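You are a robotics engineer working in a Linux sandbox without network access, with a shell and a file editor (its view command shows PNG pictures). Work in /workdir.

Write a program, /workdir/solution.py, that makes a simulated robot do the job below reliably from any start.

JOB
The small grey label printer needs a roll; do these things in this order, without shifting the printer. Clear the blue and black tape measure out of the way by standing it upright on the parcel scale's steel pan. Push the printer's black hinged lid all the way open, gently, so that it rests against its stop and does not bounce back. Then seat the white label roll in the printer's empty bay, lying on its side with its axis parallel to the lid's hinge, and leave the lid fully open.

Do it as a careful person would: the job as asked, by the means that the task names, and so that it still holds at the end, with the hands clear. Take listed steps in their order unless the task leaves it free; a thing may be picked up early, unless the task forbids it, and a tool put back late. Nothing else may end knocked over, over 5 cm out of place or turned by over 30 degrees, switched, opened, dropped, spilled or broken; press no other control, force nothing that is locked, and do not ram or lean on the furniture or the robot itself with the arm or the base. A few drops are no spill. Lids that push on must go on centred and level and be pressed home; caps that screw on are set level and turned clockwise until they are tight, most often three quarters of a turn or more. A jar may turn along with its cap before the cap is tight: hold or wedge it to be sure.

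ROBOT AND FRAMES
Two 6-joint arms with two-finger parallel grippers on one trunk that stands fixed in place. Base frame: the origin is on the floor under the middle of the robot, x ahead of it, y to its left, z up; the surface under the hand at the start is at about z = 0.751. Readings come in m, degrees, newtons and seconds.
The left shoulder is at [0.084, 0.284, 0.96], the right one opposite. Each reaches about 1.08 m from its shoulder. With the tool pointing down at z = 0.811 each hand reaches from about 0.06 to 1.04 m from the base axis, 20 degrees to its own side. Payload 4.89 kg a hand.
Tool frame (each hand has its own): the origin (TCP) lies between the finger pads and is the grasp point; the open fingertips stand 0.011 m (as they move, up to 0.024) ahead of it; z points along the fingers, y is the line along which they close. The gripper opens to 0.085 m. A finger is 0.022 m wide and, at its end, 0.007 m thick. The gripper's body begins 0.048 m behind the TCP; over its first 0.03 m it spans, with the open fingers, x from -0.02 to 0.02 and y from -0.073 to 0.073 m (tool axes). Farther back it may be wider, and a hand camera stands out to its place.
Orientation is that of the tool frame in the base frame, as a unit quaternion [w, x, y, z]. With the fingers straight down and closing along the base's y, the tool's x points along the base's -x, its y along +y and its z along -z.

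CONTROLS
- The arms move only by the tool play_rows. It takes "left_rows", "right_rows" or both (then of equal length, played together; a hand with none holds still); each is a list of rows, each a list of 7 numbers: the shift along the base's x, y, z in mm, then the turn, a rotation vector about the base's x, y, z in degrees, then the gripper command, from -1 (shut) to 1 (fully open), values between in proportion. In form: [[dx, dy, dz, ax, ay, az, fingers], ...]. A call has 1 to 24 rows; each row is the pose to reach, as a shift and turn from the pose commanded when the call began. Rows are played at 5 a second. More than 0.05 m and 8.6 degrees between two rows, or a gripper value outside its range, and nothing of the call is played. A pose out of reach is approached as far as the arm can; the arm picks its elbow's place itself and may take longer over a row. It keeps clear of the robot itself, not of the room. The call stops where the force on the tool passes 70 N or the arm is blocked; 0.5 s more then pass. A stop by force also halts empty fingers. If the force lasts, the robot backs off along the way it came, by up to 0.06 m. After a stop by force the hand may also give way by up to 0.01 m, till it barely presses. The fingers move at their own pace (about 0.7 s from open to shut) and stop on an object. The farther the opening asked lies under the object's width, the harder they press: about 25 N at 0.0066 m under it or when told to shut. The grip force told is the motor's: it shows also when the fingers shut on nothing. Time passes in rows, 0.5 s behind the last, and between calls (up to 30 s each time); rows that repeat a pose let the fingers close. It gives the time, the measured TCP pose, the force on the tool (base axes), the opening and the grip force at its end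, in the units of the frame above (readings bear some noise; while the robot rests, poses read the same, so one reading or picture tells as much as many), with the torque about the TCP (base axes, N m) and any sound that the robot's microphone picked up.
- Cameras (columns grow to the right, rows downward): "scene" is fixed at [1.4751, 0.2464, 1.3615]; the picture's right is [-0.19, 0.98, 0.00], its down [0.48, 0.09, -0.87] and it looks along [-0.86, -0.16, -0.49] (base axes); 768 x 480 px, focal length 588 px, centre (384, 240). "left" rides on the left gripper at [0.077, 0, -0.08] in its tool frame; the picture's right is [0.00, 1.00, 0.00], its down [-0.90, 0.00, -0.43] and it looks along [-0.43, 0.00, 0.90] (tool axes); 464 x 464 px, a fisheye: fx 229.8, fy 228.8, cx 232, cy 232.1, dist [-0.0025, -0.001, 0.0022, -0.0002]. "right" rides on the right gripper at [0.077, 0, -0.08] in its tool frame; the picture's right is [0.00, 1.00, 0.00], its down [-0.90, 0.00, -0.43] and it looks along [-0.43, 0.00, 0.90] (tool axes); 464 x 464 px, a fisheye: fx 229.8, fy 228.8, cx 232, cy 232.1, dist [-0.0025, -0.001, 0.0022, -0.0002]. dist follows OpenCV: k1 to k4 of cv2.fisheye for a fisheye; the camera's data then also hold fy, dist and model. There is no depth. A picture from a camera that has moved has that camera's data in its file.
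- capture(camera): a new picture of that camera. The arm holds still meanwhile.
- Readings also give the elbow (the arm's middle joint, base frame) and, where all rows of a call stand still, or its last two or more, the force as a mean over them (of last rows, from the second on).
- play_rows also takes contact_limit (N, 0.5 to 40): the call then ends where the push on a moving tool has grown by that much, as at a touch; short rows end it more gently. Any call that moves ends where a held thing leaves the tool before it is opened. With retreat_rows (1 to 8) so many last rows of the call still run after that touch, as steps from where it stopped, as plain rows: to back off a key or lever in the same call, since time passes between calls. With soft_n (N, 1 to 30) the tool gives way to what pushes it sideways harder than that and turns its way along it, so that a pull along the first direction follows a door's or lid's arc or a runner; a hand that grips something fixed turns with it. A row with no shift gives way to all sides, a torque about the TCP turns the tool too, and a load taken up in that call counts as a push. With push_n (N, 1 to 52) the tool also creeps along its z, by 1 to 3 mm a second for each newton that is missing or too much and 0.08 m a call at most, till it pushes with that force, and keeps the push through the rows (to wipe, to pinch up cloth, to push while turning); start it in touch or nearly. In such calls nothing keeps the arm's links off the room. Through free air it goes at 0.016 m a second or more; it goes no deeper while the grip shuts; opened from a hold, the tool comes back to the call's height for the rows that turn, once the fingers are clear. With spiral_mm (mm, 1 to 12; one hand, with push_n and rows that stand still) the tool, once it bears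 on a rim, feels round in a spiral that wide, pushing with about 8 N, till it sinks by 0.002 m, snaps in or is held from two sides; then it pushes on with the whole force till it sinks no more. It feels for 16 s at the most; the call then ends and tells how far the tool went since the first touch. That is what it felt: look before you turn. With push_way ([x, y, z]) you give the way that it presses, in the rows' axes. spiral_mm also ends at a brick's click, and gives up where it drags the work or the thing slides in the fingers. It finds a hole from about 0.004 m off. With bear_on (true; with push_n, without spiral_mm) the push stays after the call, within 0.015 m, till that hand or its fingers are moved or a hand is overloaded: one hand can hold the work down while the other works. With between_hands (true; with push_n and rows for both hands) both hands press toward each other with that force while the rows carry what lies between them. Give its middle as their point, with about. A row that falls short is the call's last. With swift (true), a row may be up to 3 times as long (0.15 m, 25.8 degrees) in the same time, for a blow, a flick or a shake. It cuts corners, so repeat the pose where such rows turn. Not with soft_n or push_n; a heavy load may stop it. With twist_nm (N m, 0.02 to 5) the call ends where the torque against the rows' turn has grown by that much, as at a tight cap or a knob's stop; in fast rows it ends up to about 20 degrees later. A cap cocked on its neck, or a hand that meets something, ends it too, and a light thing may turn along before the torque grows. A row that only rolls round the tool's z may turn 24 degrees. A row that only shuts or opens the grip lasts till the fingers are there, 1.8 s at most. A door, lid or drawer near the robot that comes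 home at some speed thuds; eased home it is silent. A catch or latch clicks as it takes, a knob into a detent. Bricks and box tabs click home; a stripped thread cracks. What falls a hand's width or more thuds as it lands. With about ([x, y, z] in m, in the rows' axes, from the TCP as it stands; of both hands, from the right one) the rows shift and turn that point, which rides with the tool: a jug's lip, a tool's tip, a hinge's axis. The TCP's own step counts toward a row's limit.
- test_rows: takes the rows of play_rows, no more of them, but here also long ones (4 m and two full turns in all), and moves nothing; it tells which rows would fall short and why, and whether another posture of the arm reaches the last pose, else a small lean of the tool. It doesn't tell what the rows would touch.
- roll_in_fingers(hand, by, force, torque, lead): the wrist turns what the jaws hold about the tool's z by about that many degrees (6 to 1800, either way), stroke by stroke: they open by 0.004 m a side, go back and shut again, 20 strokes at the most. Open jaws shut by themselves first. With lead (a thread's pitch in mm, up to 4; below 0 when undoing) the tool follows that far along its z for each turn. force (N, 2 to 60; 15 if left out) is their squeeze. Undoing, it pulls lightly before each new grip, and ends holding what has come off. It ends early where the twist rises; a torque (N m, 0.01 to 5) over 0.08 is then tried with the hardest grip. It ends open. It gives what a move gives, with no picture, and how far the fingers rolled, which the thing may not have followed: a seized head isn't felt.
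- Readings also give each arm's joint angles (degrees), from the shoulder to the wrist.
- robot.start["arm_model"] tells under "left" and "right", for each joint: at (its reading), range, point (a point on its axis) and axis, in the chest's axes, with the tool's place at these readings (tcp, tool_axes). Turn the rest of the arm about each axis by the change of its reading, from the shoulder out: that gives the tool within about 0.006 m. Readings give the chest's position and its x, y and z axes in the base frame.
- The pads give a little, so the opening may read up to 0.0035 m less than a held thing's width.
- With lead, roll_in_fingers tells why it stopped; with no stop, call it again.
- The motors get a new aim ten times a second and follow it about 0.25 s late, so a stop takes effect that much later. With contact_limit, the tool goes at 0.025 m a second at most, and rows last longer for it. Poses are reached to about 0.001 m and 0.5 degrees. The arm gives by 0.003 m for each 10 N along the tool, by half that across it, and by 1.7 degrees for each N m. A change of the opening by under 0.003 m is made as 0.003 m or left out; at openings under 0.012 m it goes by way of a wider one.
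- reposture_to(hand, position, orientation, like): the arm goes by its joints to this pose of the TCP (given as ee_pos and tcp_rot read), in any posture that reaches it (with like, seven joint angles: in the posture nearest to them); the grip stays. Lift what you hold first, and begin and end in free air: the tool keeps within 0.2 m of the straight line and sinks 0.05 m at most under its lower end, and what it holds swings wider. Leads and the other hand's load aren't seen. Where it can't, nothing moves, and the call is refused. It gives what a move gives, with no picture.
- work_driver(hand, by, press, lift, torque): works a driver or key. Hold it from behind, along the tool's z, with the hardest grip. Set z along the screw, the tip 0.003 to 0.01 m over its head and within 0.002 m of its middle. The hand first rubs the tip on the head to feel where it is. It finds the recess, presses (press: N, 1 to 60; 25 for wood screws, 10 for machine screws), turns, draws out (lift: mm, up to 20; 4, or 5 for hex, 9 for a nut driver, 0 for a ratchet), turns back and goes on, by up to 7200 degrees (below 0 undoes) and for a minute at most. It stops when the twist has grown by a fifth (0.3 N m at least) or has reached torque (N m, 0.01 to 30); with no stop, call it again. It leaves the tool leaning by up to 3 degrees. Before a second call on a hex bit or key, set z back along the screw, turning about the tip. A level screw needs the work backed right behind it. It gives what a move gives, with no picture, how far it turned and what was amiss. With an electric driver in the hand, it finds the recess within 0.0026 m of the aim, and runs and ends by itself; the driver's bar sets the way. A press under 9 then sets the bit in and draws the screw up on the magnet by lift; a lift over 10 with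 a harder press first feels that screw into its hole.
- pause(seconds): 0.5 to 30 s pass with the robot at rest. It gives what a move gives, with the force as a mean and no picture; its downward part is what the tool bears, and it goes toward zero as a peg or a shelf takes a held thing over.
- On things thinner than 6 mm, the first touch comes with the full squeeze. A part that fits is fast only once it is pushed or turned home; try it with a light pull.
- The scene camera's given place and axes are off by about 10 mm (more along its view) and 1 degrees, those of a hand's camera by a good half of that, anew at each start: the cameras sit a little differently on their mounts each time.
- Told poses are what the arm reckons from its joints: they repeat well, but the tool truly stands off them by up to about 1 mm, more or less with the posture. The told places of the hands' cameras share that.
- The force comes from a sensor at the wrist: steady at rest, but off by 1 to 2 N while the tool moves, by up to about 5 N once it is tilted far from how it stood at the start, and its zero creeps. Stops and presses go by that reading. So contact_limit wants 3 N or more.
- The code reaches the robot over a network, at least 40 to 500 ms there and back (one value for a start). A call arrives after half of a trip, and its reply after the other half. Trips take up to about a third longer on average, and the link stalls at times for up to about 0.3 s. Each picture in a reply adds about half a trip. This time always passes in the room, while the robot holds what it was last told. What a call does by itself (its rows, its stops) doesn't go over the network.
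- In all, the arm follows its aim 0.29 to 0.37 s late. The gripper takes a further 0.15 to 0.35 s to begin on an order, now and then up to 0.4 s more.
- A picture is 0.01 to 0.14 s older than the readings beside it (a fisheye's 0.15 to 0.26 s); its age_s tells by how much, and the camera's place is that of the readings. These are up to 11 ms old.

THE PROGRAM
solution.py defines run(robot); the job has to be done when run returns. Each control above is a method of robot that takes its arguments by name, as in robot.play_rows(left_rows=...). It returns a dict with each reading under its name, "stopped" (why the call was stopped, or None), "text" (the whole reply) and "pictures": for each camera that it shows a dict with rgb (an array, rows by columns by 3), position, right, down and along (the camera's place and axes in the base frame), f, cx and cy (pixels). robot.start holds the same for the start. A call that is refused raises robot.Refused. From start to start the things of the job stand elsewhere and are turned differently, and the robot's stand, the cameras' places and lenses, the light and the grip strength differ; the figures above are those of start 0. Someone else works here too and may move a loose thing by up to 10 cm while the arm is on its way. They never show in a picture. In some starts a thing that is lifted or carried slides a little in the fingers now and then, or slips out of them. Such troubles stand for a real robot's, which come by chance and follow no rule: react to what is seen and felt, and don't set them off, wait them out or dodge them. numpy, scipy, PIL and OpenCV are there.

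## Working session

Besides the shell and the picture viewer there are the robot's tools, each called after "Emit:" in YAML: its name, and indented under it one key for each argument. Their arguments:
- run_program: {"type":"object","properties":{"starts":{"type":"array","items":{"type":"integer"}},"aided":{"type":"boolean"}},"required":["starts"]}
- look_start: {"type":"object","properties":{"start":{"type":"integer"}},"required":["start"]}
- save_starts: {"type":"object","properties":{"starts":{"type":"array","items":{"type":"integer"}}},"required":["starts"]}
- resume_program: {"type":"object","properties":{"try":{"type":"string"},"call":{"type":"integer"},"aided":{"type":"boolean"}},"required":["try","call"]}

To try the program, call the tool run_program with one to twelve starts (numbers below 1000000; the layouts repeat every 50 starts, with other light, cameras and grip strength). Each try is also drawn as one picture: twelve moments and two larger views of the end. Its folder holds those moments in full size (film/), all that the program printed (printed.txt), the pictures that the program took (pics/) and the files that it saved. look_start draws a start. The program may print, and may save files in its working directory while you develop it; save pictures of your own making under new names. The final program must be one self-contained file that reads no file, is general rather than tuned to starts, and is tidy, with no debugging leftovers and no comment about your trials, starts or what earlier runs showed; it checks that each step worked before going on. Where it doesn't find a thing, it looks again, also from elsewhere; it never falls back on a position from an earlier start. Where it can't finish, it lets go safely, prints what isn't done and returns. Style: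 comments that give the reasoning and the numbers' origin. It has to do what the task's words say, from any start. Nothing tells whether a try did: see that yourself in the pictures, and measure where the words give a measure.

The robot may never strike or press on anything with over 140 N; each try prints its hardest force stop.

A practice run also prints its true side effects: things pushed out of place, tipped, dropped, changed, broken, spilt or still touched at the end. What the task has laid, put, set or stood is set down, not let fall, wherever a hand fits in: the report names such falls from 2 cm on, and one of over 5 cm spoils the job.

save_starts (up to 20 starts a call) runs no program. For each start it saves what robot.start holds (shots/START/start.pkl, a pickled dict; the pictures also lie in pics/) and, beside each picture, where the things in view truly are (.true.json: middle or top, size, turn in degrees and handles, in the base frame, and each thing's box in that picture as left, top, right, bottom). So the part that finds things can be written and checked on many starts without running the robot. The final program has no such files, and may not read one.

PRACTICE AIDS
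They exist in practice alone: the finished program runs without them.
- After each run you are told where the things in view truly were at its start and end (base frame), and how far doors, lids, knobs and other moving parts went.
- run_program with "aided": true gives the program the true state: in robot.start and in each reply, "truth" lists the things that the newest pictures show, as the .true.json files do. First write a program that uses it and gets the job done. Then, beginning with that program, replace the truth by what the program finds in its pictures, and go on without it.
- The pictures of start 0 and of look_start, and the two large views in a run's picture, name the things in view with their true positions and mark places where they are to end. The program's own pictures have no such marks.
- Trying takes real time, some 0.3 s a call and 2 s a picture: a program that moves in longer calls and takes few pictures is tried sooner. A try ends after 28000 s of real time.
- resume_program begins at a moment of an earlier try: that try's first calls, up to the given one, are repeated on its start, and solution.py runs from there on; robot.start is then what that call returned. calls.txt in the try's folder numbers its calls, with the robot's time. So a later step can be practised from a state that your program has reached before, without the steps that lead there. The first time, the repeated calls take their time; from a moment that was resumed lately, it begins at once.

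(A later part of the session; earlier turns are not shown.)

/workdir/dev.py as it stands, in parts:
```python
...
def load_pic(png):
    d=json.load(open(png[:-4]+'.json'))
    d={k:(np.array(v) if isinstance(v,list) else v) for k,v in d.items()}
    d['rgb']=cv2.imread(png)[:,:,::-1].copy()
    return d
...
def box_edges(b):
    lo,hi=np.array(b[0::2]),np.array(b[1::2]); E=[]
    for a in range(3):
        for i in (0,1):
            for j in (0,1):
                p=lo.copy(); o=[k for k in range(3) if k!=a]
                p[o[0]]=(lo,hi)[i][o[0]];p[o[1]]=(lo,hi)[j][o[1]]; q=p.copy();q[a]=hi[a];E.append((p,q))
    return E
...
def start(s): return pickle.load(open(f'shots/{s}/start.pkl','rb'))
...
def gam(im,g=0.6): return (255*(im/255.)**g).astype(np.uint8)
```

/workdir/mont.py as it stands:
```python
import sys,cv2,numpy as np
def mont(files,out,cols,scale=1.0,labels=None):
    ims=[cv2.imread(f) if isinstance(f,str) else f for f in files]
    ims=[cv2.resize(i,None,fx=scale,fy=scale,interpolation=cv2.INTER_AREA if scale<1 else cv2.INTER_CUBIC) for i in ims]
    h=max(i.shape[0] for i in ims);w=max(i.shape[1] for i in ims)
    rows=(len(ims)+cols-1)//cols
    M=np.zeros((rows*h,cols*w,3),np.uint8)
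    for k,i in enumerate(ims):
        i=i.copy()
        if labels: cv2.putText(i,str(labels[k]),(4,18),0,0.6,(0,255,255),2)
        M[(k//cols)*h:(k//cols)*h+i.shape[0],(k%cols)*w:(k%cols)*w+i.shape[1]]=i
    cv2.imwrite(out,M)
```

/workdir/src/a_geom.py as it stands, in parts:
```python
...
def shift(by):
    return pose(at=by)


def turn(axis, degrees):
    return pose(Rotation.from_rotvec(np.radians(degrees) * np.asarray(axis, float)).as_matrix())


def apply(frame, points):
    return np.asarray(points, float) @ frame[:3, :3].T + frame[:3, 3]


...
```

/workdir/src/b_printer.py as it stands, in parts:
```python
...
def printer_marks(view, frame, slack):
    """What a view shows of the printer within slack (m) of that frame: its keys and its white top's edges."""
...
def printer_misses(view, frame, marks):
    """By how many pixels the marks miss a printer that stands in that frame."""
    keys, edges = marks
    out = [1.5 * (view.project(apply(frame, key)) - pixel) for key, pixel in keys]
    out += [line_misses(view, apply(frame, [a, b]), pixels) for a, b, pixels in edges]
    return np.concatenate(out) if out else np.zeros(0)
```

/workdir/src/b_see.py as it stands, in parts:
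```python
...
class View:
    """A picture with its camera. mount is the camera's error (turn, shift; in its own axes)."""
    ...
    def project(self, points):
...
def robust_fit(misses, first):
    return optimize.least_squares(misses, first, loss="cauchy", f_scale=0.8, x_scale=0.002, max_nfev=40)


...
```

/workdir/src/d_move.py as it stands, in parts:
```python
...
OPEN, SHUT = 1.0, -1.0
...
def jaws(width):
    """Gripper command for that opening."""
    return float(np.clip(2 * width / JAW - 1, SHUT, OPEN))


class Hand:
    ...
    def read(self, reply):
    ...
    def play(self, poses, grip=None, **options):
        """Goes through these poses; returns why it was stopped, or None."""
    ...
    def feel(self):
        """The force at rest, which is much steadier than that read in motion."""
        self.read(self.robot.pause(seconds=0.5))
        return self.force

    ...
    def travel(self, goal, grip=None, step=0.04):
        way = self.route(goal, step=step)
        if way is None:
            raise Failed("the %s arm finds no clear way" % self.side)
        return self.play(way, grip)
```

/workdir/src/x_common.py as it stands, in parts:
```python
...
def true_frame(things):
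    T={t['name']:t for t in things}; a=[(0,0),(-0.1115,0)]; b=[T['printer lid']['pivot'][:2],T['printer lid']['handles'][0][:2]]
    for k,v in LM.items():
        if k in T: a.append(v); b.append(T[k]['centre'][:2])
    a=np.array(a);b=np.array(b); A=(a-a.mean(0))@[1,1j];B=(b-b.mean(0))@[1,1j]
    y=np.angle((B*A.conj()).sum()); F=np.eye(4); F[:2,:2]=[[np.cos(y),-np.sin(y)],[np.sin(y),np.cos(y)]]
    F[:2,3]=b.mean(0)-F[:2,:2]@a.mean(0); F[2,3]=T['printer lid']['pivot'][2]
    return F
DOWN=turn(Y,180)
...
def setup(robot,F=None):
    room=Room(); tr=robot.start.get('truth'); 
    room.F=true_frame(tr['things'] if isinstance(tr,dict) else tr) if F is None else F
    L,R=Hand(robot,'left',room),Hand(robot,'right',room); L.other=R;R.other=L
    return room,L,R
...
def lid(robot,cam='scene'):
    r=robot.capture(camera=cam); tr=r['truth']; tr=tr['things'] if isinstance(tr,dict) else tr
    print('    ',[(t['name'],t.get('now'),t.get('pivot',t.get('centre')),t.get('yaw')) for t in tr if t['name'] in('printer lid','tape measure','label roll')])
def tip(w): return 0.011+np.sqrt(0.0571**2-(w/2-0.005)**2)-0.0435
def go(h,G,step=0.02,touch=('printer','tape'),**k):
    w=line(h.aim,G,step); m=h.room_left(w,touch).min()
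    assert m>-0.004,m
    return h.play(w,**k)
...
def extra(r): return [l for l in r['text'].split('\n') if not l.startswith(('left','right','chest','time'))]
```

```bash
cd /workdir && ls runs/005_start39/pics runs/003_start0/pics; tail -30 runs/005_start39/calls.txt | cut -c1-200; tail -20 runs/005_start39/printed.txt | cut -c1-300
```

```text
runs/003_start0/pics:
000_left.json
000_left.png
000_right.json
000_right.png
000_scene.json
000_scene.png
004_left.json
004_left.png
006_left.json
006_left.png
009_left.json
009_left.png
011_scene.json
011_scene.png
012_left.json
012_left.png
014_left.json
014_left.png
018_left.json
018_left.png
020_left.json
020_left.png
029_scene.json
029_scene.png
030_left.json
030_left.png
032_left.json
032_left.png
035_left.json
035_left.png

runs/005_start39/pics:
052_scene.json
052_scene.png
054_left.json
054_left.png
055_left.json
055_left.png
056_left.json
056_left.png
057_left.json
057_left.png
058_left.json
058_left.png
059_left.json
059_left.png
061_scene.json
061_scene.png
19 40.0 s capture
20 45.8 s play_rows
21 48.2 s play_rows
22 48.4 s capture
23 53.2 s play_rows
24 53.5 s capture
25 55.4 s play_rows
26 56.7 s pause
27 58.9 s play_rows
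28 60.2 s pause
29 61.6 s play_rows
30 63.1 s play_rows
31 64.5 s play_rows
32 66.2 s play_rows
33 67.7 s play_rows
34 69.1 s play_rows
35 70.5 s play_rows
36 72.0 s play_rows
37 76.7 s play_rows
38 77.9 s pause
39 78.2 s capture
40 79.7 s play_rows
41 80.0 s capture
42 80.3 s capture
43 80.7 s capture
44 81.0 s capture
45 81.4 s capture
46 81.8 s capture
47 83.1 s pause
48 83.4 s capture
3 t 67.7 stop None pos [-0.1087  0.0007  0.0308] err [ 0.0007  0.0007 -0.0037] [-0.02  0.32  0.12] F [-1.5422 -2.8322 -7.5   ] T [0.33 0.11 0.24] gap 0.0599 22.1
[0.6] []
4 t 69.1 stop None pos [-0.1077  0.0003  0.0369] err [0.001  0.0003 0.0005] [-0.04 -0.43  0.12] F [ 4.2094 -0.4137 -0.2   ] T [ 0.38 -0.04  0.28] gap 0.0599 22.5
[3.7] []
6 t 70.5 stop None pos [-0.1066  0.0004  0.0402] err [0.0007 0.0004 0.    ] [-0.06 -0.34  0.12] F [ 4.5196 -0.9075 -1.4   ] T [-0.07 -0.03 -0.09] gap 0.0599 21.6
[5.4] []
10 t 72.0 stop None pos [-0.1034  0.0001  0.0475] err [ 0.0009  0.0001 -0.0001] [-0.22 -0.06  0.22] F [ 0.8039 -0.1835 -1.6   ] T [ 0.26 -0.01  0.36] gap 0.0599 22.4
[9.4] []
72 t 77.9 stop None pos [-0.0209 -0.0002  0.1305] err [ 0.0009 -0.0002  0.    ] [ 0.01 -0.1   0.02] F [ 1.1936  0.3246 -3.9   ] T [ 0.26 -0.02 -0.15] gap 0.0599 22.5
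     [('tape measure', None, [0.824, -0.036, 0.838], 159.0), ('printer lid', 72.2, [0.95, 0.241, 0.865], None), ('label roll', None, [0.486, -0.029, 0.784], -2.0)]
 t 79.7 stop None pos [-0.0218 -0.0003  0.1307] err [-0.     -0.0003  0.0002] [ 0.01 -0.21  0.02] F [ 0.2143 -0.6957  0.    ] T [0.12 0.01 0.04] gap 0.0707 0.2
[]
None [70.6] ['taken']
None [70.6] ['taken']
None [70.6] ['taken']
None [70.6] ['taken']
None [70.6] ['taken']
None [70.6] ['taken']
[]
     [('tape measure', None, [0.824, -0.036, 0.838], 159.0), ('printer lid', 70.6, [0.952, 0.241, 0.862], None), ('label roll', None, [0.486, -0.029, 0.784], -2.0)]
```

```bash
cd /workdir && python3 -c "
import dev,cv2
a=cv2.imread('runs/005_start39/pics/059_left.png');b=cv2.imread('runs/005_start39/pics/061_scene.png')
dev.mont([cv2.resize(dev.gam(a),None,fx=2,fy=2,interpolation=cv2.INTER_CUBIC),b],'v/a.png',2)"
```

```text
(no output)
```

View /workdir/v/a.png

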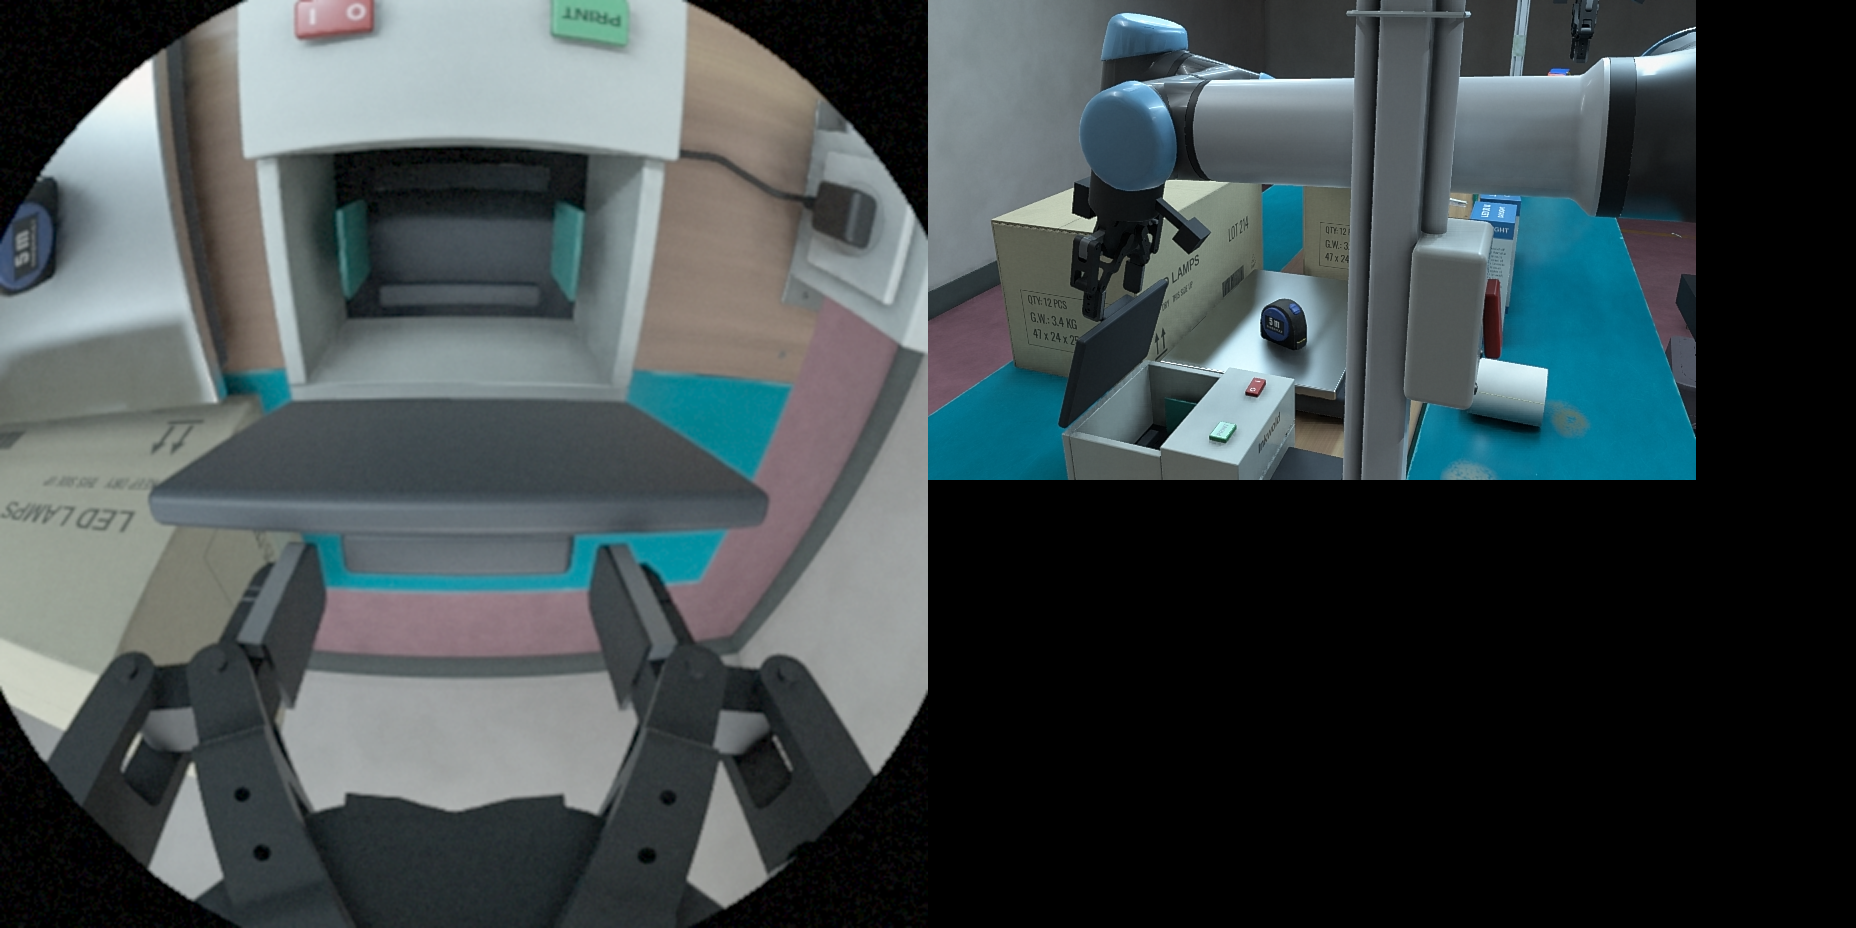

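```bash
cd /workdir && python3 -c "
import dev,numpy as np
print(repr(dev.true_frame(39).round(5).tolist()))"; cat > build.sh <<'EOF'
#!/bin/bash
cat src/a_geom.py src/c_arm.py src/d_move.py src/x_common.py src/$1.py > solution.py
EOF
chmod +x build.sh; cat runs/005_start39/calls.txt | head -3; ls runs/005_start39
```

```text
[[0.99979, 0.02052, 0.0, 0.94901], [-0.02052, 0.99979, 0.0, 0.2415], [0.0, 0.0, 1.0, 0.862], [0.0, 0.0, 0.0, 1.0]]
1 3.0 s play_rows
2 6.6 s play_rows
3 6.8 s capture
calls.txt
film
film.png
pics
printed.txt
solution.py
```

```bash
cd /workdir && python3 -c "
import dev,numpy as np
s=dev.start(0); m=s['arm_model']
for k in m['left']: print(k,np.array(m['left'][k]))
print(m['right']['range'])
"; cat t3.py
```

```text
at [ -9.98 -17.69   0.   100.54  82.91  90.01  -9.97]
range [[-170.  170.]
 [ -95.  112.]
 [   0.    0.]
 [   2.  164.]
 [ -66.  273.]
 [-170.  170.]
 [-175.  175.]]
point [[ 0.06    0.42    0.    ]
 [ 0.0839  0.2841  0.    ]
 [ 0.0839  0.2841  0.    ]
 [-0.066   0.3907  0.4049]
 [ 0.3171  0.4581  0.4537]
 [ 0.3391  0.3331  0.4537]
 [ 0.4377  0.3504  0.3538]]
axis [[ 0.      0.     -1.    ]
 [-0.1733  0.9849  0.    ]
 [ 0.      0.      0.    ]
 [-0.1733  0.9849  0.    ]
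 [ 0.1733 -0.9849  0.    ]
 [ 0.9849  0.1733  0.0011]
 [-0.0011 -0.0004  1.    ]]
slides [False False False False False False False]
tcp [0.4378 0.3505 0.2118]
tool_axes [[-1.     -0.0002 -0.0011]
 [-0.0002  1.      0.0004]
 [ 0.0011  0.0004 -1.    ]]
[[-170.0, 170.0], [-95.0, 112.0], [0.0, 0.0], [2.0, 164.0], [-66.0, 273.0], [-170.0, 170.0], [-175.0, 175.0]]
exec(open('solution.py').read())
import dev,time
class Rb: pass
for s in range(40):
    r=Rb(); r.start=dev.start(s); room,L,R=setup(r,dev.true_frame(s)); F=room.F
    R.pose=pose(DOWN[:3,:3],(0.42,-0.45,1.22))
    print(s,L.room_left(L.pose),'rib',L.room_left([F@shift((-0.1115,0,0.03))@turn(X,a)@turn(Y,b)@DOWN for a,b in[(0,0),(0,-20),(0,-45),(10,0)]],('printer',)),'bay',L.room_left([F@shift((-0.062,0,-0.0))@turn(X,a)@turn(Y,b)@DOWN for a,b in[(0,0),(0,-15),(10,0),(10,-15),(10,-25)]],('printer',)))
```

```bash
cd /workdir && cat >> src/x_common.py <<'EOF'
F39=np.array([[0.99979, 0.02052, 0.0, 0.94901], [-0.02052, 0.99979, 0.0, 0.2415], [0.0, 0.0, 1.0, 0.862], [0.0, 0.0, 0.0, 1.0]])
def thing(r,n):
    t=[t for t in r['truth'] if t['name']==n]; return t[0] if t else {}
EOF
cat > src/x2.py <<'EOF'
def run(robot):
    room,L,R=setup(robot,F39@shift((0.003,0,0))); F=room.F; h=L
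    h.grip=jaws(0.07)
    go(h,shift((-0.01,0,0.05))@h.aim)
    def Q(u,z,b=-20): return F@shift((u,0,z))@turn(Y,b)@DOWN@shift((0.011,0,-tip(0.0)))
    go(h,Q(-0.07,0.15),grip=SHUT)
    go(h,Q(-0.07,0.10)); f0=h.feel()
    go(h,Q(0.004,0.10),0.004); 
    for u in np.arange(0.005,0.02,0.0007):
        h.play([Q(u,0.10)]*3); f=(h.force-f0)@F[:3,:3]; t=thing(h.reply,'printer lid')
        print(u.round(4),f,t.get('now'),t.get('pivot'),extra(h.reply))
        if f[0]<-2: break
    go(h,Q(-0.02,0.10),0.004); lid(robot)
    go(h,Q(-0.02,0.18),grip=OPEN)
    for G in [F@shift((0,0,0.17))@turn(Y,-15)@DOWN,F@shift((0.0,-0.09,0.17))@turn(X,15)@turn(Y,-5)@DOWN,F@shift((-0.06,-0.06,0.10))@turn(X,25)@turn(Y,-20)@DOWN,
        F@shift((-0.12,0,0.08))@turn(Y,-30)@DOWN,F@shift((-0.08,-0.02,0.06))@turn(X,15)@turn(Y,-20)@turn(Z,90)@DOWN,F@shift((-0.07,-0.12,0.07))@turn(X,55)@turn(Z,90)@DOWN,
        F@shift((-0.40,0.02,0.15))@turn(X,60)@turn(Z,90)@DOWN,F@shift((-0.25,0.05,0.15))@turn(X,60)@turn(Z,90)@DOWN,F@shift((-0.55,0.13,0.15))@turn(Z,40)@turn(Y,-50)@DOWN]:
        try: h.travel(G); lid(robot,'left')
        except Failed as e: print(e)
EOF
./build.sh x2; python3 t3.py
```

```text
0 [0.0396] rib [-0.0065 -0.0028  0.0062  0.0152] bay [-0.0128 -0.0082  0.0088  0.0137  0.0094]
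1 [0.0935] rib [0.0101 0.0092 0.0071 0.032 ] bay [0.0017 0.0049 0.023  0.0269 0.0094]
2 [0.0568] rib [-0.0076 -0.006   0.0031  0.0123] bay [-0.0169 -0.0112  0.0052  0.0095  0.0094]
3 [0.0199] rib [-0.0051 -0.0006  0.0071  0.0174] bay [-0.0099 -0.0061  0.0113  0.0165  0.0094]
4 [0.0363] rib [-0.0461 -0.0356 -0.0193 -0.0252] bay [-0.0259 -0.0451 -0.012  -0.0222 -0.0186]
5 [0.0634] rib [-0.0176 -0.008   0.0007  0.0075] bay [-0.012  -0.0153 -0.012   0.007   0.0094]
6 [0.0504] rib [0.0017 0.0035 0.0071 0.0228] bay [-0.0049 -0.0014  0.0163  0.021   0.0094]
7 [0.0413] rib [-0.0113 -0.0157 -0.0069  0.007 ] bay [-0.0271 -0.0225 -0.0117 -0.0033 -0.0015]
8 [-0.0013] rib [-0.0055 -0.0094 -0.0021  0.0146] bay [-0.0192 -0.0157 -0.0028  0.0042  0.0058]
9 [0.0752] rib [0.011  0.0111 0.0071 0.0325] bay [0.0043 0.0068 0.0253 0.0287 0.0094]
10 [0.0172] rib [-0.0193 -0.0103 -0.0005  0.0058] bay [-0.0222 -0.0182 -0.012   0.0059  0.0091]
11 [0.069] rib [-0.0127 -0.0119 -0.0022  0.0055] bay [-0.0242 -0.0174 -0.0023  0.0022  0.006 ]
12 [0.0496] rib [0.0091 0.0129 0.0071 0.0319] bay [0.0063 0.0093 0.0283 0.0287 0.0094]
13 [0.132] rib [ 0.0008 -0.012  -0.012   0.0068] bay [ 0.0019 -0.0002  0.0083  0.0104  0.0042]
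14 [0.0096] rib [-0.0141 -0.0182 -0.0084  0.0033] bay [-0.032  -0.0251 -0.0147 -0.0064 -0.004 ]
15 [0.0327] rib [-0.0092 -0.0106 -0.0016  0.0094] bay [-0.0228 -0.016  -0.0016  0.0033  0.0073]
16 [0.0182] rib [-0.0132 -0.0086  0.0013  0.0076] bay [-0.02   -0.0143  0.0021  0.0069  0.0094]
17 [0.0082] rib [-0.0015 -0.0051  0.0016  0.0194] bay [-0.0131 -0.0103  0.0045  0.0097  0.0094]
18 [0.0234] rib [-0.0224 -0.0139 -0.002   0.0017] bay [-0.026  -0.0213 -0.0044  0.0025  0.005 ]
19 [0.132] rib [ 0.0079 -0.012  -0.012   0.0139] bay [ 0.0095  0.0066  0.0159  0.017  -0.012 ]
20 [0.0688] rib [-0.0177 -0.015  -0.0047  0.0001] bay [-0.0283 -0.021  -0.0056 -0.0013  0.0027]
21 [0.0344] rib [0.0161 0.0157 0.0071 0.0386] bay [0.0102 0.0118 0.0302 0.0287 0.0094]
22 [0.0535] rib [0.0133 0.0132 0.0071 0.0352] bay [0.0067 0.0091 0.0276 0.0287 0.0094]
23 [0.079] rib [-0.0123 -0.005   0.0042  0.0119] bay [-0.0152 -0.0114  0.0058  0.0121  0.0094]
24 [0.059] rib [-0.0173 -0.0179 -0.0077 -0.0008] bay [-0.0322 -0.0253 -0.0116 -0.0056 -0.0008]
25 [0.0888] rib [-0.0116 -0.0039  0.0045  0.013 ] bay [-0.0138 -0.0107  0.0067  0.0133  0.0094]
26 [0.0836] rib [0.0111 0.014  0.0071 0.0332] bay [0.0077 0.0096 0.0288 0.0287 0.0094]
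27 [0.0407] rib [-0.0224 -0.0203 -0.0096 -0.0065] bay [-0.035  -0.0269 -0.0139 -0.0082 -0.0033]
28 [0.0258] rib [-0.0056 -0.0078  0.0005  0.0139] bay [-0.0188 -0.0129  0.0013  0.0065  0.0094]
29 [0.0778] rib [-0.0018  0.0033  0.0071  0.0205] bay [-0.012  -0.0014 -0.012   0.022   0.0094]
30 [0.0491] rib [-0.0142 -0.0062  0.0028  0.0105] bay [-0.0167 -0.0133  0.0039  0.0108  0.0094]
31 [0.0137] rib [-0.0177 -0.0189 -0.0086 -0.0015] bay [-0.0335 -0.0267 -0.0134 -0.0068 -0.0025]
32 [0.0146] rib [0.0045 0.0092 0.0071 0.0275] bay [0.0016 0.005  0.0234 0.0275 0.0094]
33 [-0.0011] rib [0.0037 0.0087 0.0071 0.0263] bay [0.0011 0.0033 0.0217 0.0266 0.0094]
34 [0.0146] rib [-0.0298 -0.0201 -0.0072 -0.0059] bay [-0.0344 -0.0288 -0.012  -0.004  -0.0013]
35 [0.0788] rib [0.0013 0.0058 0.0071 0.0128] bay [-0.012   0.0014 -0.012   0.0255  0.0094]
36 [0.0518] rib [-0.      0.0017  0.0071  0.0209] bay [-0.0072 -0.0033  0.0141  0.0187  0.0094]
37 [0.0181] rib [-0.019  -0.0111  0.0001  0.0046] bay [-0.0228 -0.0177 -0.0012  0.005   0.0076]
38 [0.0255] rib [-0.0018  0.0029  0.0071  0.0207] bay [-0.0057 -0.0026  0.0151  0.0205  0.0094]
39 [0.0612] rib [0.0191 0.0204 0.0071 0.0416] bay [0.016  0.0176 0.0376 0.0287 0.0094]
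```

Emit:
resume_program:
  try: "005_start39"
  call: 48
  aided: true

```text
start 39: the program ran to its end; ended at 149 s after 38 calls; force stops 0; side effects: none; picture: runs/007_start39/film.png
truly, at the start (base frame, m): tape measure middle [0.889, 0.243, 0.901], turned -91.0 degrees; scale platter top [0.844, -0.112, 0.805], turned -90.0 degrees; printer lid middle [0.887, 0.243, 0.862], turned to -0.0 degrees (shut 0.0, open 100.0); label roll middle [0.486, -0.029, 0.784], turned -2.0 degrees; bench lamp switch middle [0.519, 0.488, 1.137], turned to 8.0 degrees (shut -8.0, open 8.0); cleaning rag middle [0.392, 0.374, 0.745], its own corners [[0.253, 0.423, 0.745], [0.255, 0.42, 0.746], [0.512, 0.45, 0.746], [0.513, 0.452, 0.745]], 52% lying open; daylight lamp box middle [0.532, -0.29, 0.857], turned -91.0 degrees; print button middle [0.775, 0.29, 0.871], slid to -0.0 (shut 0.0, open 0.003); short carton flap middle [0.782, -0.351, 1.041], turned to 120.0 degrees (shut 0.0, open 120.0)
truly, at the end (base frame, m): tape measure middle [0.824, -0.036, 0.838], turned 159.0 degrees; printer lid middle [0.963, 0.241, 0.923], turned to 100.0 degrees (shut 0.0, open 100.0); label roll middle [0.486, -0.029, 0.784], turned -2.0 degrees; bench lamp switch middle [0.519, 0.488, 1.137], turned to 8.0 degrees (shut -8.0, open 8.0); cleaning rag middle [0.392, 0.374, 0.745], its own corners [[0.253, 0.423, 0.745], [0.255, 0.42, 0.746], [0.512, 0.45, 0.746], [0.513, 0.452, 0.745]], 52% lying open; long carton flap middle [0.628, -0.612, 1.046], turned to 120.0 degrees (shut 0.0, open 120.0); daylight lamp box middle [0.527, -0.425, 0.857], turned -86.0 degrees; daylight lamp box middle [0.527, -0.56, 0.857], turned -95.0 degrees; print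 button middle [0.778, 0.29, 0.871], slid to -0.0 (shut 0.0, open 0.003); daylight lamp box middle [0.532, -0.29, 0.857], turned -91.0 degrees; short carton flap middle [0.782, -0.351, 1.041], turned to 120.0 degrees (shut 0.0, open 120.0); printer switch middle [0.776, 0.2, 0.871], turned to -8.0 degrees (shut -8.0, open 8.0); daylight lamp box middle [0.523, -0.69, 0.857], turned -88.0 degrees
truly, parts that move: printer lid turns from 0 (shut) to 100 (open) degrees: -0 at the start, -0 to 100 on the way, 100 at the end; bench lamp switch turns from -8 (shut) to 8 (open) degrees: 8 at the start, 8 to 8 on the way, 8 at the end; print button slides from 0 (shut) to 3 (open) mm: -0 at the start, -0 to -0 on the way, -0 at the end; short carton flap turns from 0 (shut) to 120 (open) degrees: 120 at the start, 120 to 120 on the way, 120 at the end; printer switch turns from -8 (shut) to 8 (open) degrees: -8 at the start, -8 to -8 on the way, -8 at the end; long carton flap turns from 0 (shut) to 120 (open) degrees: 120 at the start, 120 to 120 on the way, 120 at the end; long carton flap turns from 0 (shut) to 120 (open) degrees: 120 at the start, 120 to 120 on the way, 120 at the end; long carton flap turns from 0 (shut) to 120 (open) degrees: -0.2 at the start, -0.2 to -0.2 on the way, -0.2 at the end
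0.005 [-0.9895 -0.5204 -1.    ] 95.9 [0.952, 0.241, 0.862] []
0.0057 [-0.4835 -0.8101 -0.8   ] 96.1 [0.952, 0.241, 0.862] []
0.0064 [-1.4956 -0.2307 -0.7   ] 96.8 [0.952, 0.241, 0.862] []
0.0071 [-0.6957 -0.2143 -0.5   ] 97.3 [0.952, 0.241, 0.862] []
0.0078 [-0.6978 -0.1143 -0.7   ] 97.3 [0.952, 0.241, 0.862] []
0.0085 [-0.5999 -0.0123 -0.6   ] 97.8 [0.952, 0.241, 0.862] []
0.0092 [-0.5999 -0.0123 -0.9   ] 98.6 [0.952, 0.241, 0.862] []
0.0099 [-0.6937 -0.3143 -0.3   ] 98.6 [0.952, 0.241, 0.862] []
0.0106 [-0.7896 -0.5163 -0.3   ] 99.1 [0.952, 0.241, 0.862] []
0.0113 [-1.0998 -0.0226  0.    ] 99.1 [0.952, 0.241, 0.862] []
0.012 [-0.6875 -0.6142 -0.3   ] 99.6 [0.952, 0.241, 0.862] []
0.0127 [-2.8158  0.7424  0.2   ] 100.0 [0.952, 0.241, 0.862] []
     [('tape measure', None, [0.824, -0.036, 0.838], 159.0), ('printer lid', 100.0, [0.952, 0.241, 0.862], None), ('label roll', None, [0.486, -0.029, 0.784], -2.0)]
     [('tape measure', None, [0.824, -0.036, 0.838], 159.0), ('printer lid', 100.0, [0.952, 0.241, 0.862], None), ('label roll', None, [0.486, -0.029, 0.784], -2.0)]
     [('tape measure', None, [0.824, -0.036, 0.838], 159.0), ('printer lid', 100.0, [0.952, 0.241, 0.862], None), ('label roll', None, [0.486, -0.029, 0.784], -2.0)]
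     [('tape measure', None, [0.824, -0.036, 0.838], 159.0), ('printer lid', 100.0, [0.952, 0.241, 0.862], None), ('label roll', None, [0.486, -0.029, 0.784], -2.0)]
     [('tape measure', None, [0.824, -0.036, 0.838], 159.0), ('printer lid', 100.0, [0.952, 0.241, 0.862], None), ('label roll', None, [0.486, -0.029, 0.784], -2.0)]
     [('tape measure', None, [0.824, -0.036, 0.838], 159.0), ('printer lid', 100.0, [0.952, 0.241, 0.862], None), ('label roll', None, [0.486, -0.029, 0.784], -2.0)]
     [('tape measure', None, [0.824, -0.036, 0.838], 159.0), ('printer lid', 100.0, [0.952, 0.241, 0.862], None), ('label roll', None, [0.486, -0.029, 0.784], -2.0)]
     [('tape measure', None, [0.824, -0.036, 0.838], 159.0), ('printer lid', 100.0, [0.952, 0.241, 0.862], None), ('label roll', None, [0.486, -0.029, 0.784], -2.0)]
     [('tape measure', None, [0.824, -0.036, 0.838], 159.0), ('printer lid', 100.0, [0.952, 0.241, 0.862], None), ('label roll', None, [0.486, -0.029, 0.784], -2.0)]
     [('tape measure', None, [0.824, -0.036, 0.838], 159.0), ('printer lid', 100.0, [0.952, 0.241, 0.862], None), ('label roll', None, [0.486, -0.029, 0.784], -2.0)]
```

```bash
cd /workdir && python3 -c "
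import dev,cv2,glob
f=sorted(glob.glob('runs/007_start39/pics/*_left.png'));print(f)
dev.mont([dev.gam(cv2.imread(x),0.7) for x in f],'v/a.png',3,labels=[x[-12:-9] for x in f])"
```

```text
['runs/007_start39/pics/090_left.png', 'runs/007_start39/pics/093_left.png', 'runs/007_start39/pics/095_left.png', 'runs/007_start39/pics/097_left.png', 'runs/007_start39/pics/100_left.png', 'runs/007_start39/pics/102_left.png', 'runs/007_start39/pics/105_left.png', 'runs/007_start39/pics/107_left.png', 'runs/007_start39/pics/109_left.png']
```

View /workdir/v/a.png

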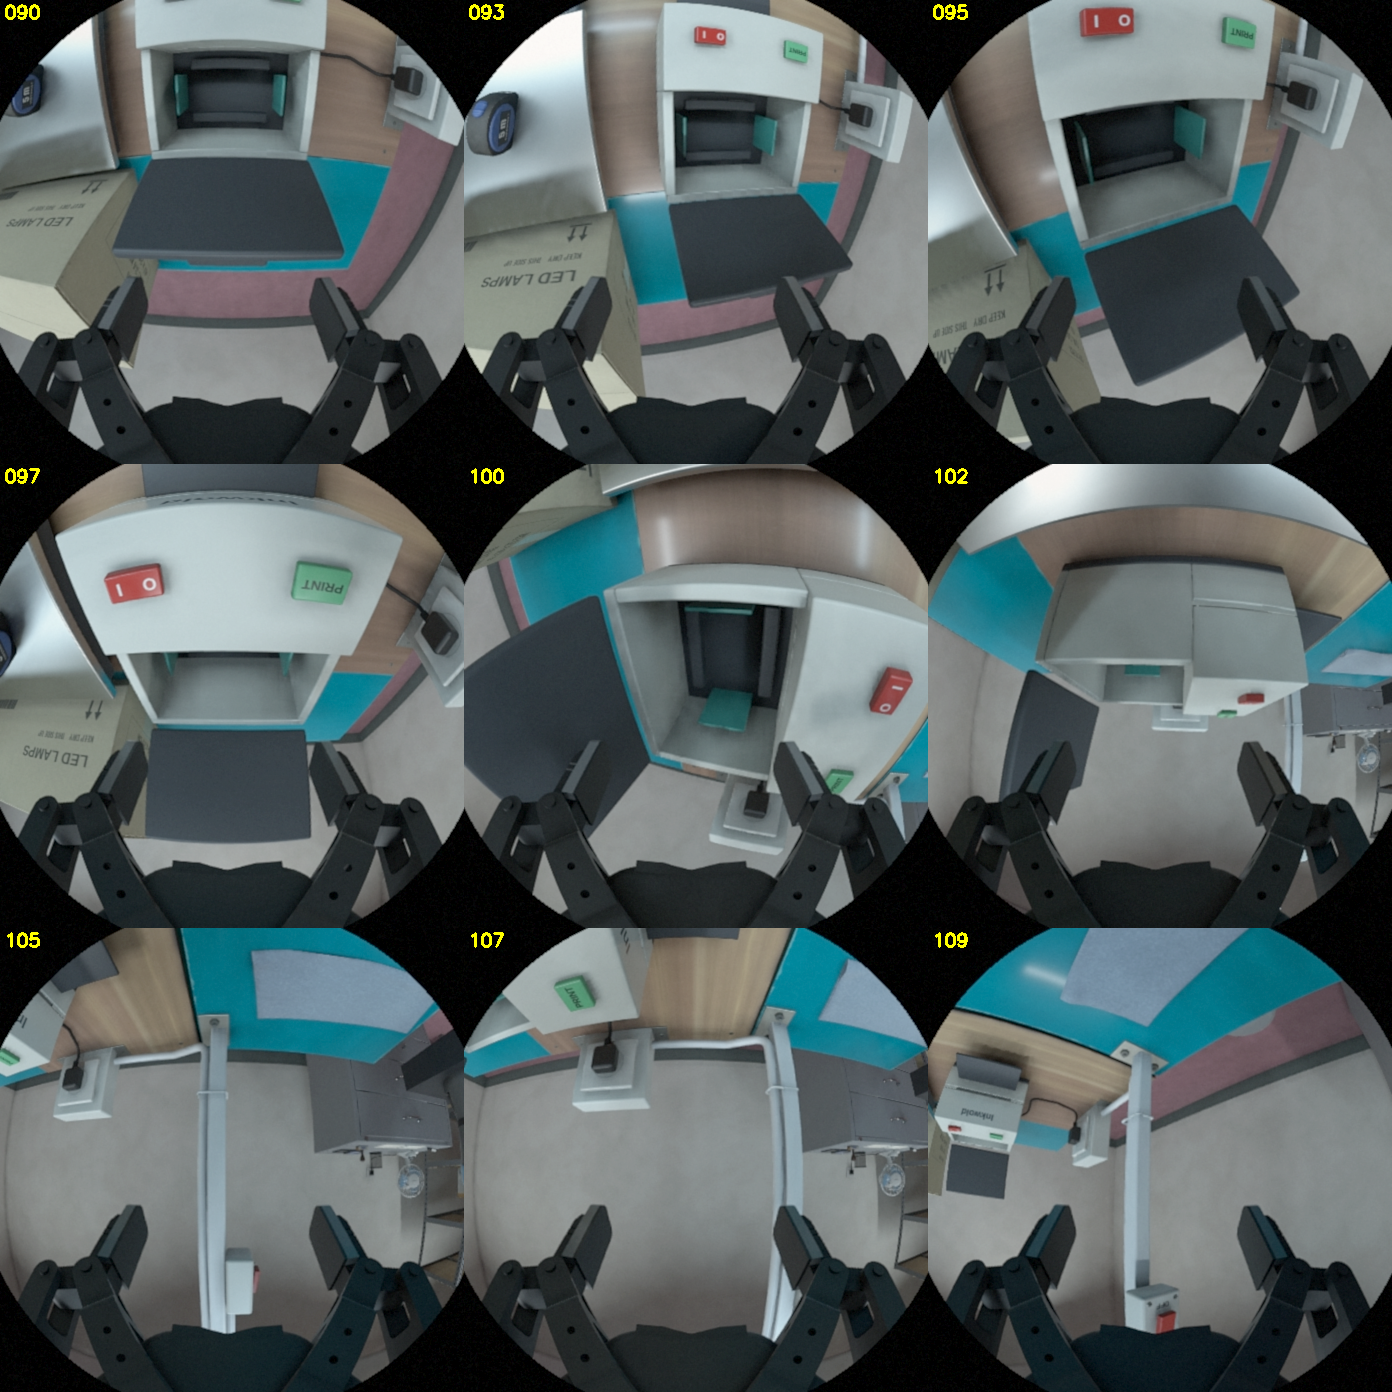

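```bash
cd /workdir && cat >> dev.py <<'EOF'
def vdraw(v,F,boxes=(),sc=3,edges=(),col=(0,0,255),im=None,g=0.6,pts=()):
    if im is None: im=cv2.resize(gam(v.rgb[:,:,::-1],g),None,fx=sc,fy=sc,interpolation=cv2.INTER_CUBIC)
    for p,q in [e for b in boxes for e in box_edges(b)]+list(edges):
        P=np.linspace(p,q,30)@F[:3,:3].T+F[:3,3]
        uv=(v.project(P)+0.5)*sc-0.5
        cv2.polylines(im,[np.round(uv*16).astype(np.int32)],False,col,1,cv2.LINE_AA,4)
    for p in pts:
        cv2.circle(im,tuple(np.round(((np.array(p)+.5)*sc-.5)*16).astype(int)),24,col,-1,cv2.LINE_AA,4)
    return im
EOF
cat > t9.py <<'EOF'
exec(open('src/a_geom.py').read()+open('src/b_see.py').read()+open('src/b_printer.py').read())
import dev,glob,pickle
m=pickle.load(open('v/cal39.pkl','rb'))[0]; print(m*1000)
V=[View(dev.load_pic(f),f,m) for f in sorted(glob.glob('runs/007_start39/pics/*_left.png'))]
F0=dev.true_frame(39)@shift((0.003,0,0));F=F0
for slack in (0.004,0.002):
    M=[printer_marks(v,F,slack) for v in V[:6]]
    def res(x):
        m[:]=x[:6]; G=F0@shift(x[6:9])@turn(Z,x[9]*100)
        return np.concatenate([printer_misses(v,G,k) for v,k in zip(V,M)]+[x[:6]/0.02])
    r=robust_fit(res,np.r_[m,np.zeros(4)]); x=r.x; res(x); F=F0@shift(x[6:9])@turn(Z,x[9]*100)
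    print(len(r.fun),np.median(abs(r.fun)).round(2),x*1000)
pickle.dump((m,F),open('v/cal39b.pkl','wb'))
B=[(-0.1225,-0.006,-0.078,0.078,-0.10,-0.005),(-0.089,-0.039,0.060,0.064,-0.10,-0.04),(-0.089,-0.039,-0.064,-0.060,-0.10,-0.04),(-0.105,-0.095,-0.05,0.05,-0.10,-0.085),(-0.033,-0.023,-0.05,0.05,-0.10,-0.085)]
ims=[]
for k in (0,1,2,4):
    im=dev.vdraw(V[k],F,B,4); c=(V[k].project(apply(F,(-0.063,0,-0.03)))*4).astype(int)
    y0=max(c[1]-350,0); ims.append(im[y0:y0+700,c[0]-450:c[0]+450])
dev.mont(ims,'v/a.png',2)
EOF
python3 t9.py
```

```text
[ 1.6166  7.1995 -3.1587 -0.3447  0.4003  3.0733]
258 0.27 [-0.0377  3.6577 -3.829  -0.0213 -0.5477  3.8694  0.4992 -0.4068 -1.2804  0.0447]
266 0.25 [ 0.5302  2.2939 -3.7706  0.2572 -0.5224  3.9976  0.5263 -0.4064 -1.3486 -0.3424]
```

View /workdir/v/a.png

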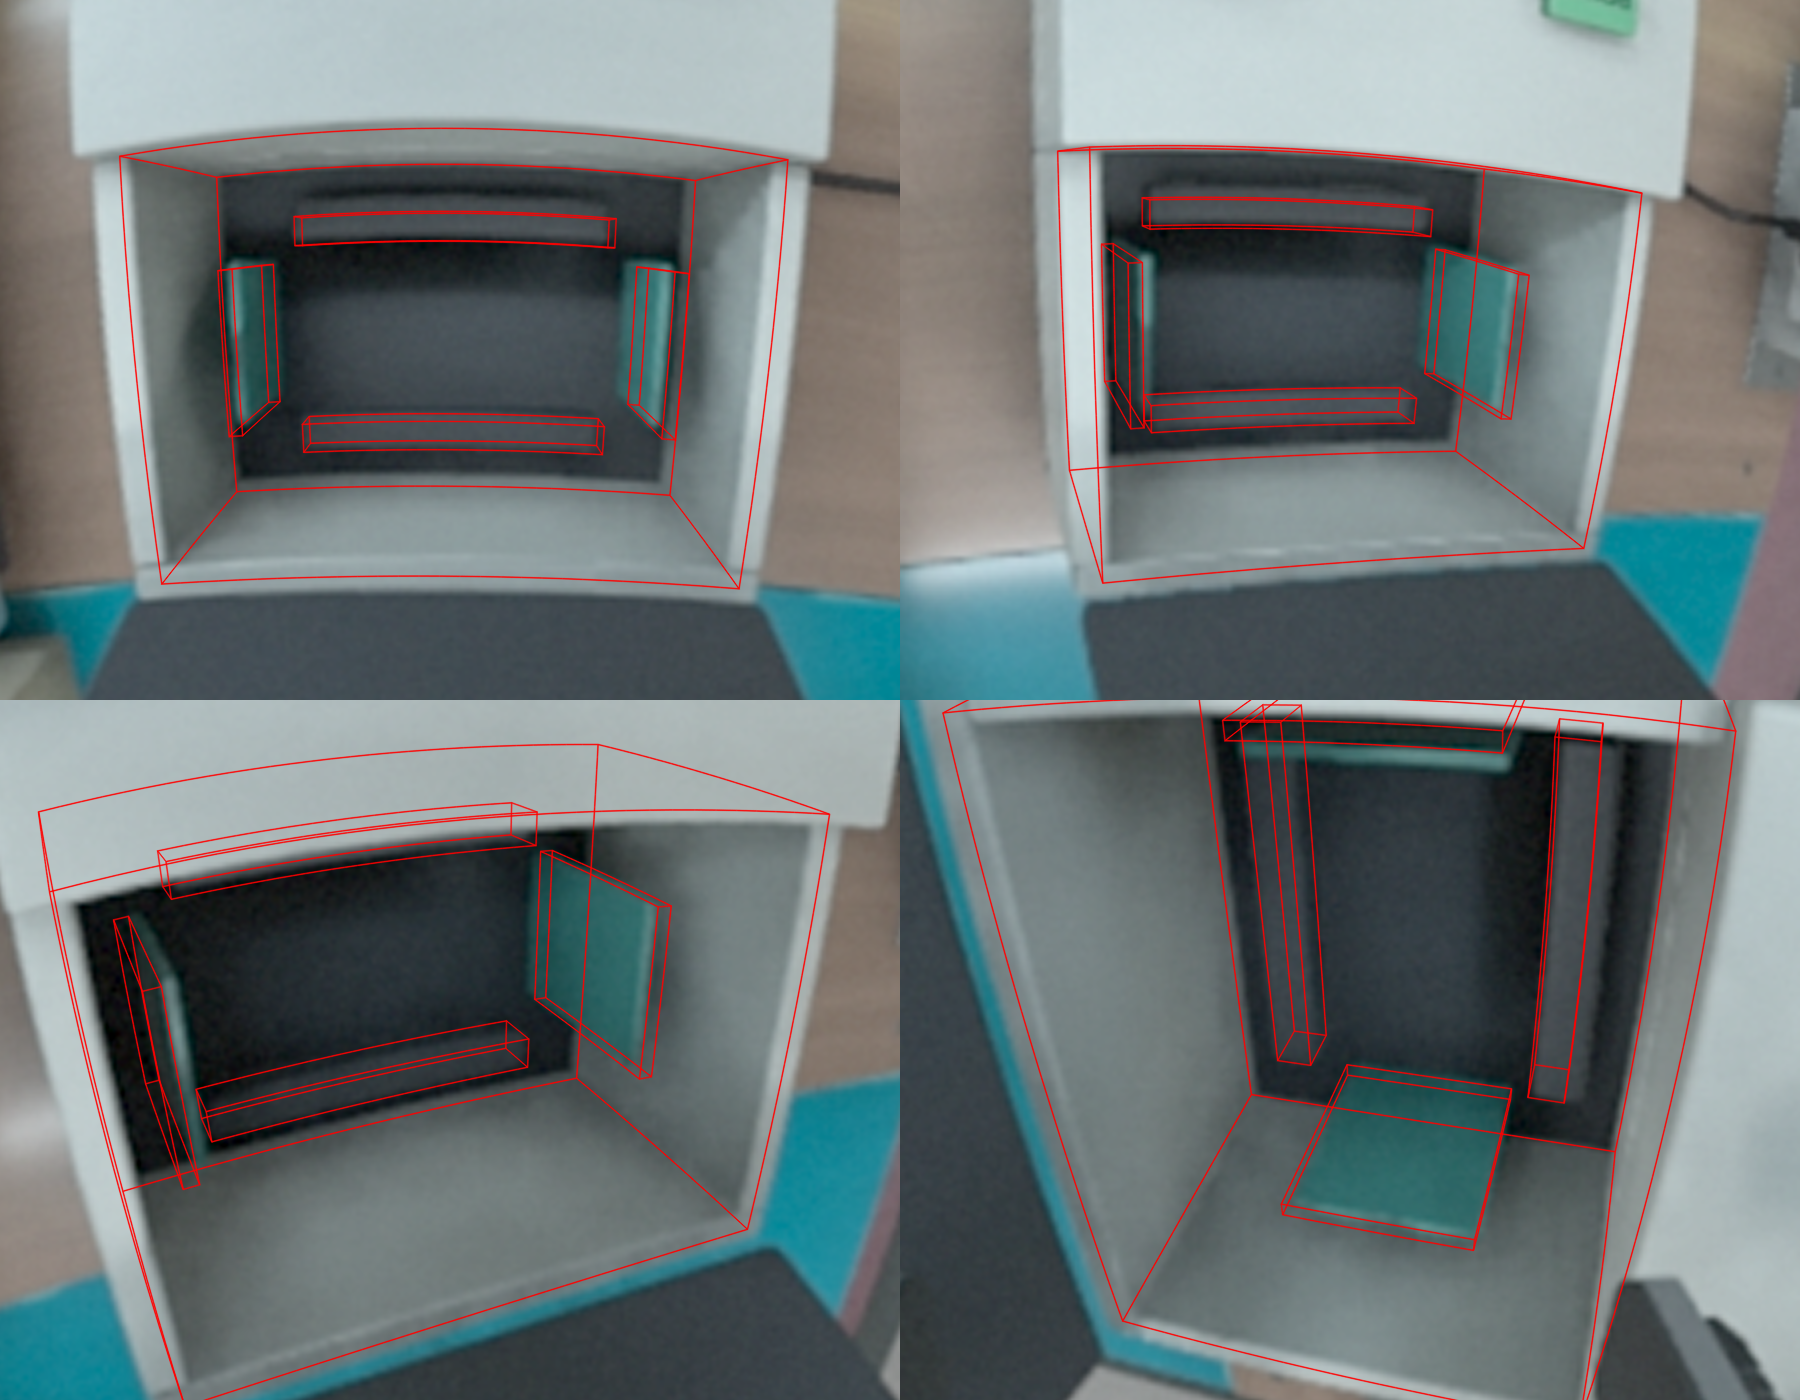

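```bash
cd /workdir && python3 - <<'EOF'
s=open('t9.py').read()
s=s[:s.index('B=[')]+'''
B=[(-0.122,-0.010,-0.075,0.075,-0.099,-0.005),(-0.091,-0.041,0.056,0.060,-0.099,-0.044),(-0.091,-0.041,-0.060,-0.056,-0.099,-0.044),(-0.108,-0.096,-0.048,0.048,-0.099,-0.083),(-0.036,-0.024,-0.048,0.048,-0.099,-0.083)]
ims=[]
for k in (0,1,4):
    im=dev.vdraw(V[k],F,B,3,g=0.5); c=(V[k].project(apply(F,(-0.063,0,-0.03)))*3).astype(int)
    y0=max(c[1]-260,0); ims.append(im[y0:y0+520,c[0]-330:c[0]+330])
dev.mont(ims,'v/a.png',3)
B=[(-0.395,-0.365,0.225,0.255,-0.115,0.5),(-0.432,-0.395,0.208,0.268,0.23,0.32)]
ims=[dev.vdraw(V[k],F,B,3,g=0.7)[150:1300,x:x+500] for k,x in ((6,400),(7,700),(8,400))]
dev.mont(ims,'v/b.png',3)
'''
open('t9.py','w').write(s)
EOF
python3 t9.py
```

```text
[ 1.6166  7.1995 -3.1587 -0.3447  0.4003  3.0733]
258 0.27 [-0.0377  3.6577 -3.829  -0.0213 -0.5477  3.8694  0.4992 -0.4068 -1.2804  0.0447]
266 0.25 [ 0.5302  2.2939 -3.7706  0.2572 -0.5224  3.9976  0.5263 -0.4064 -1.3486 -0.3424]
```

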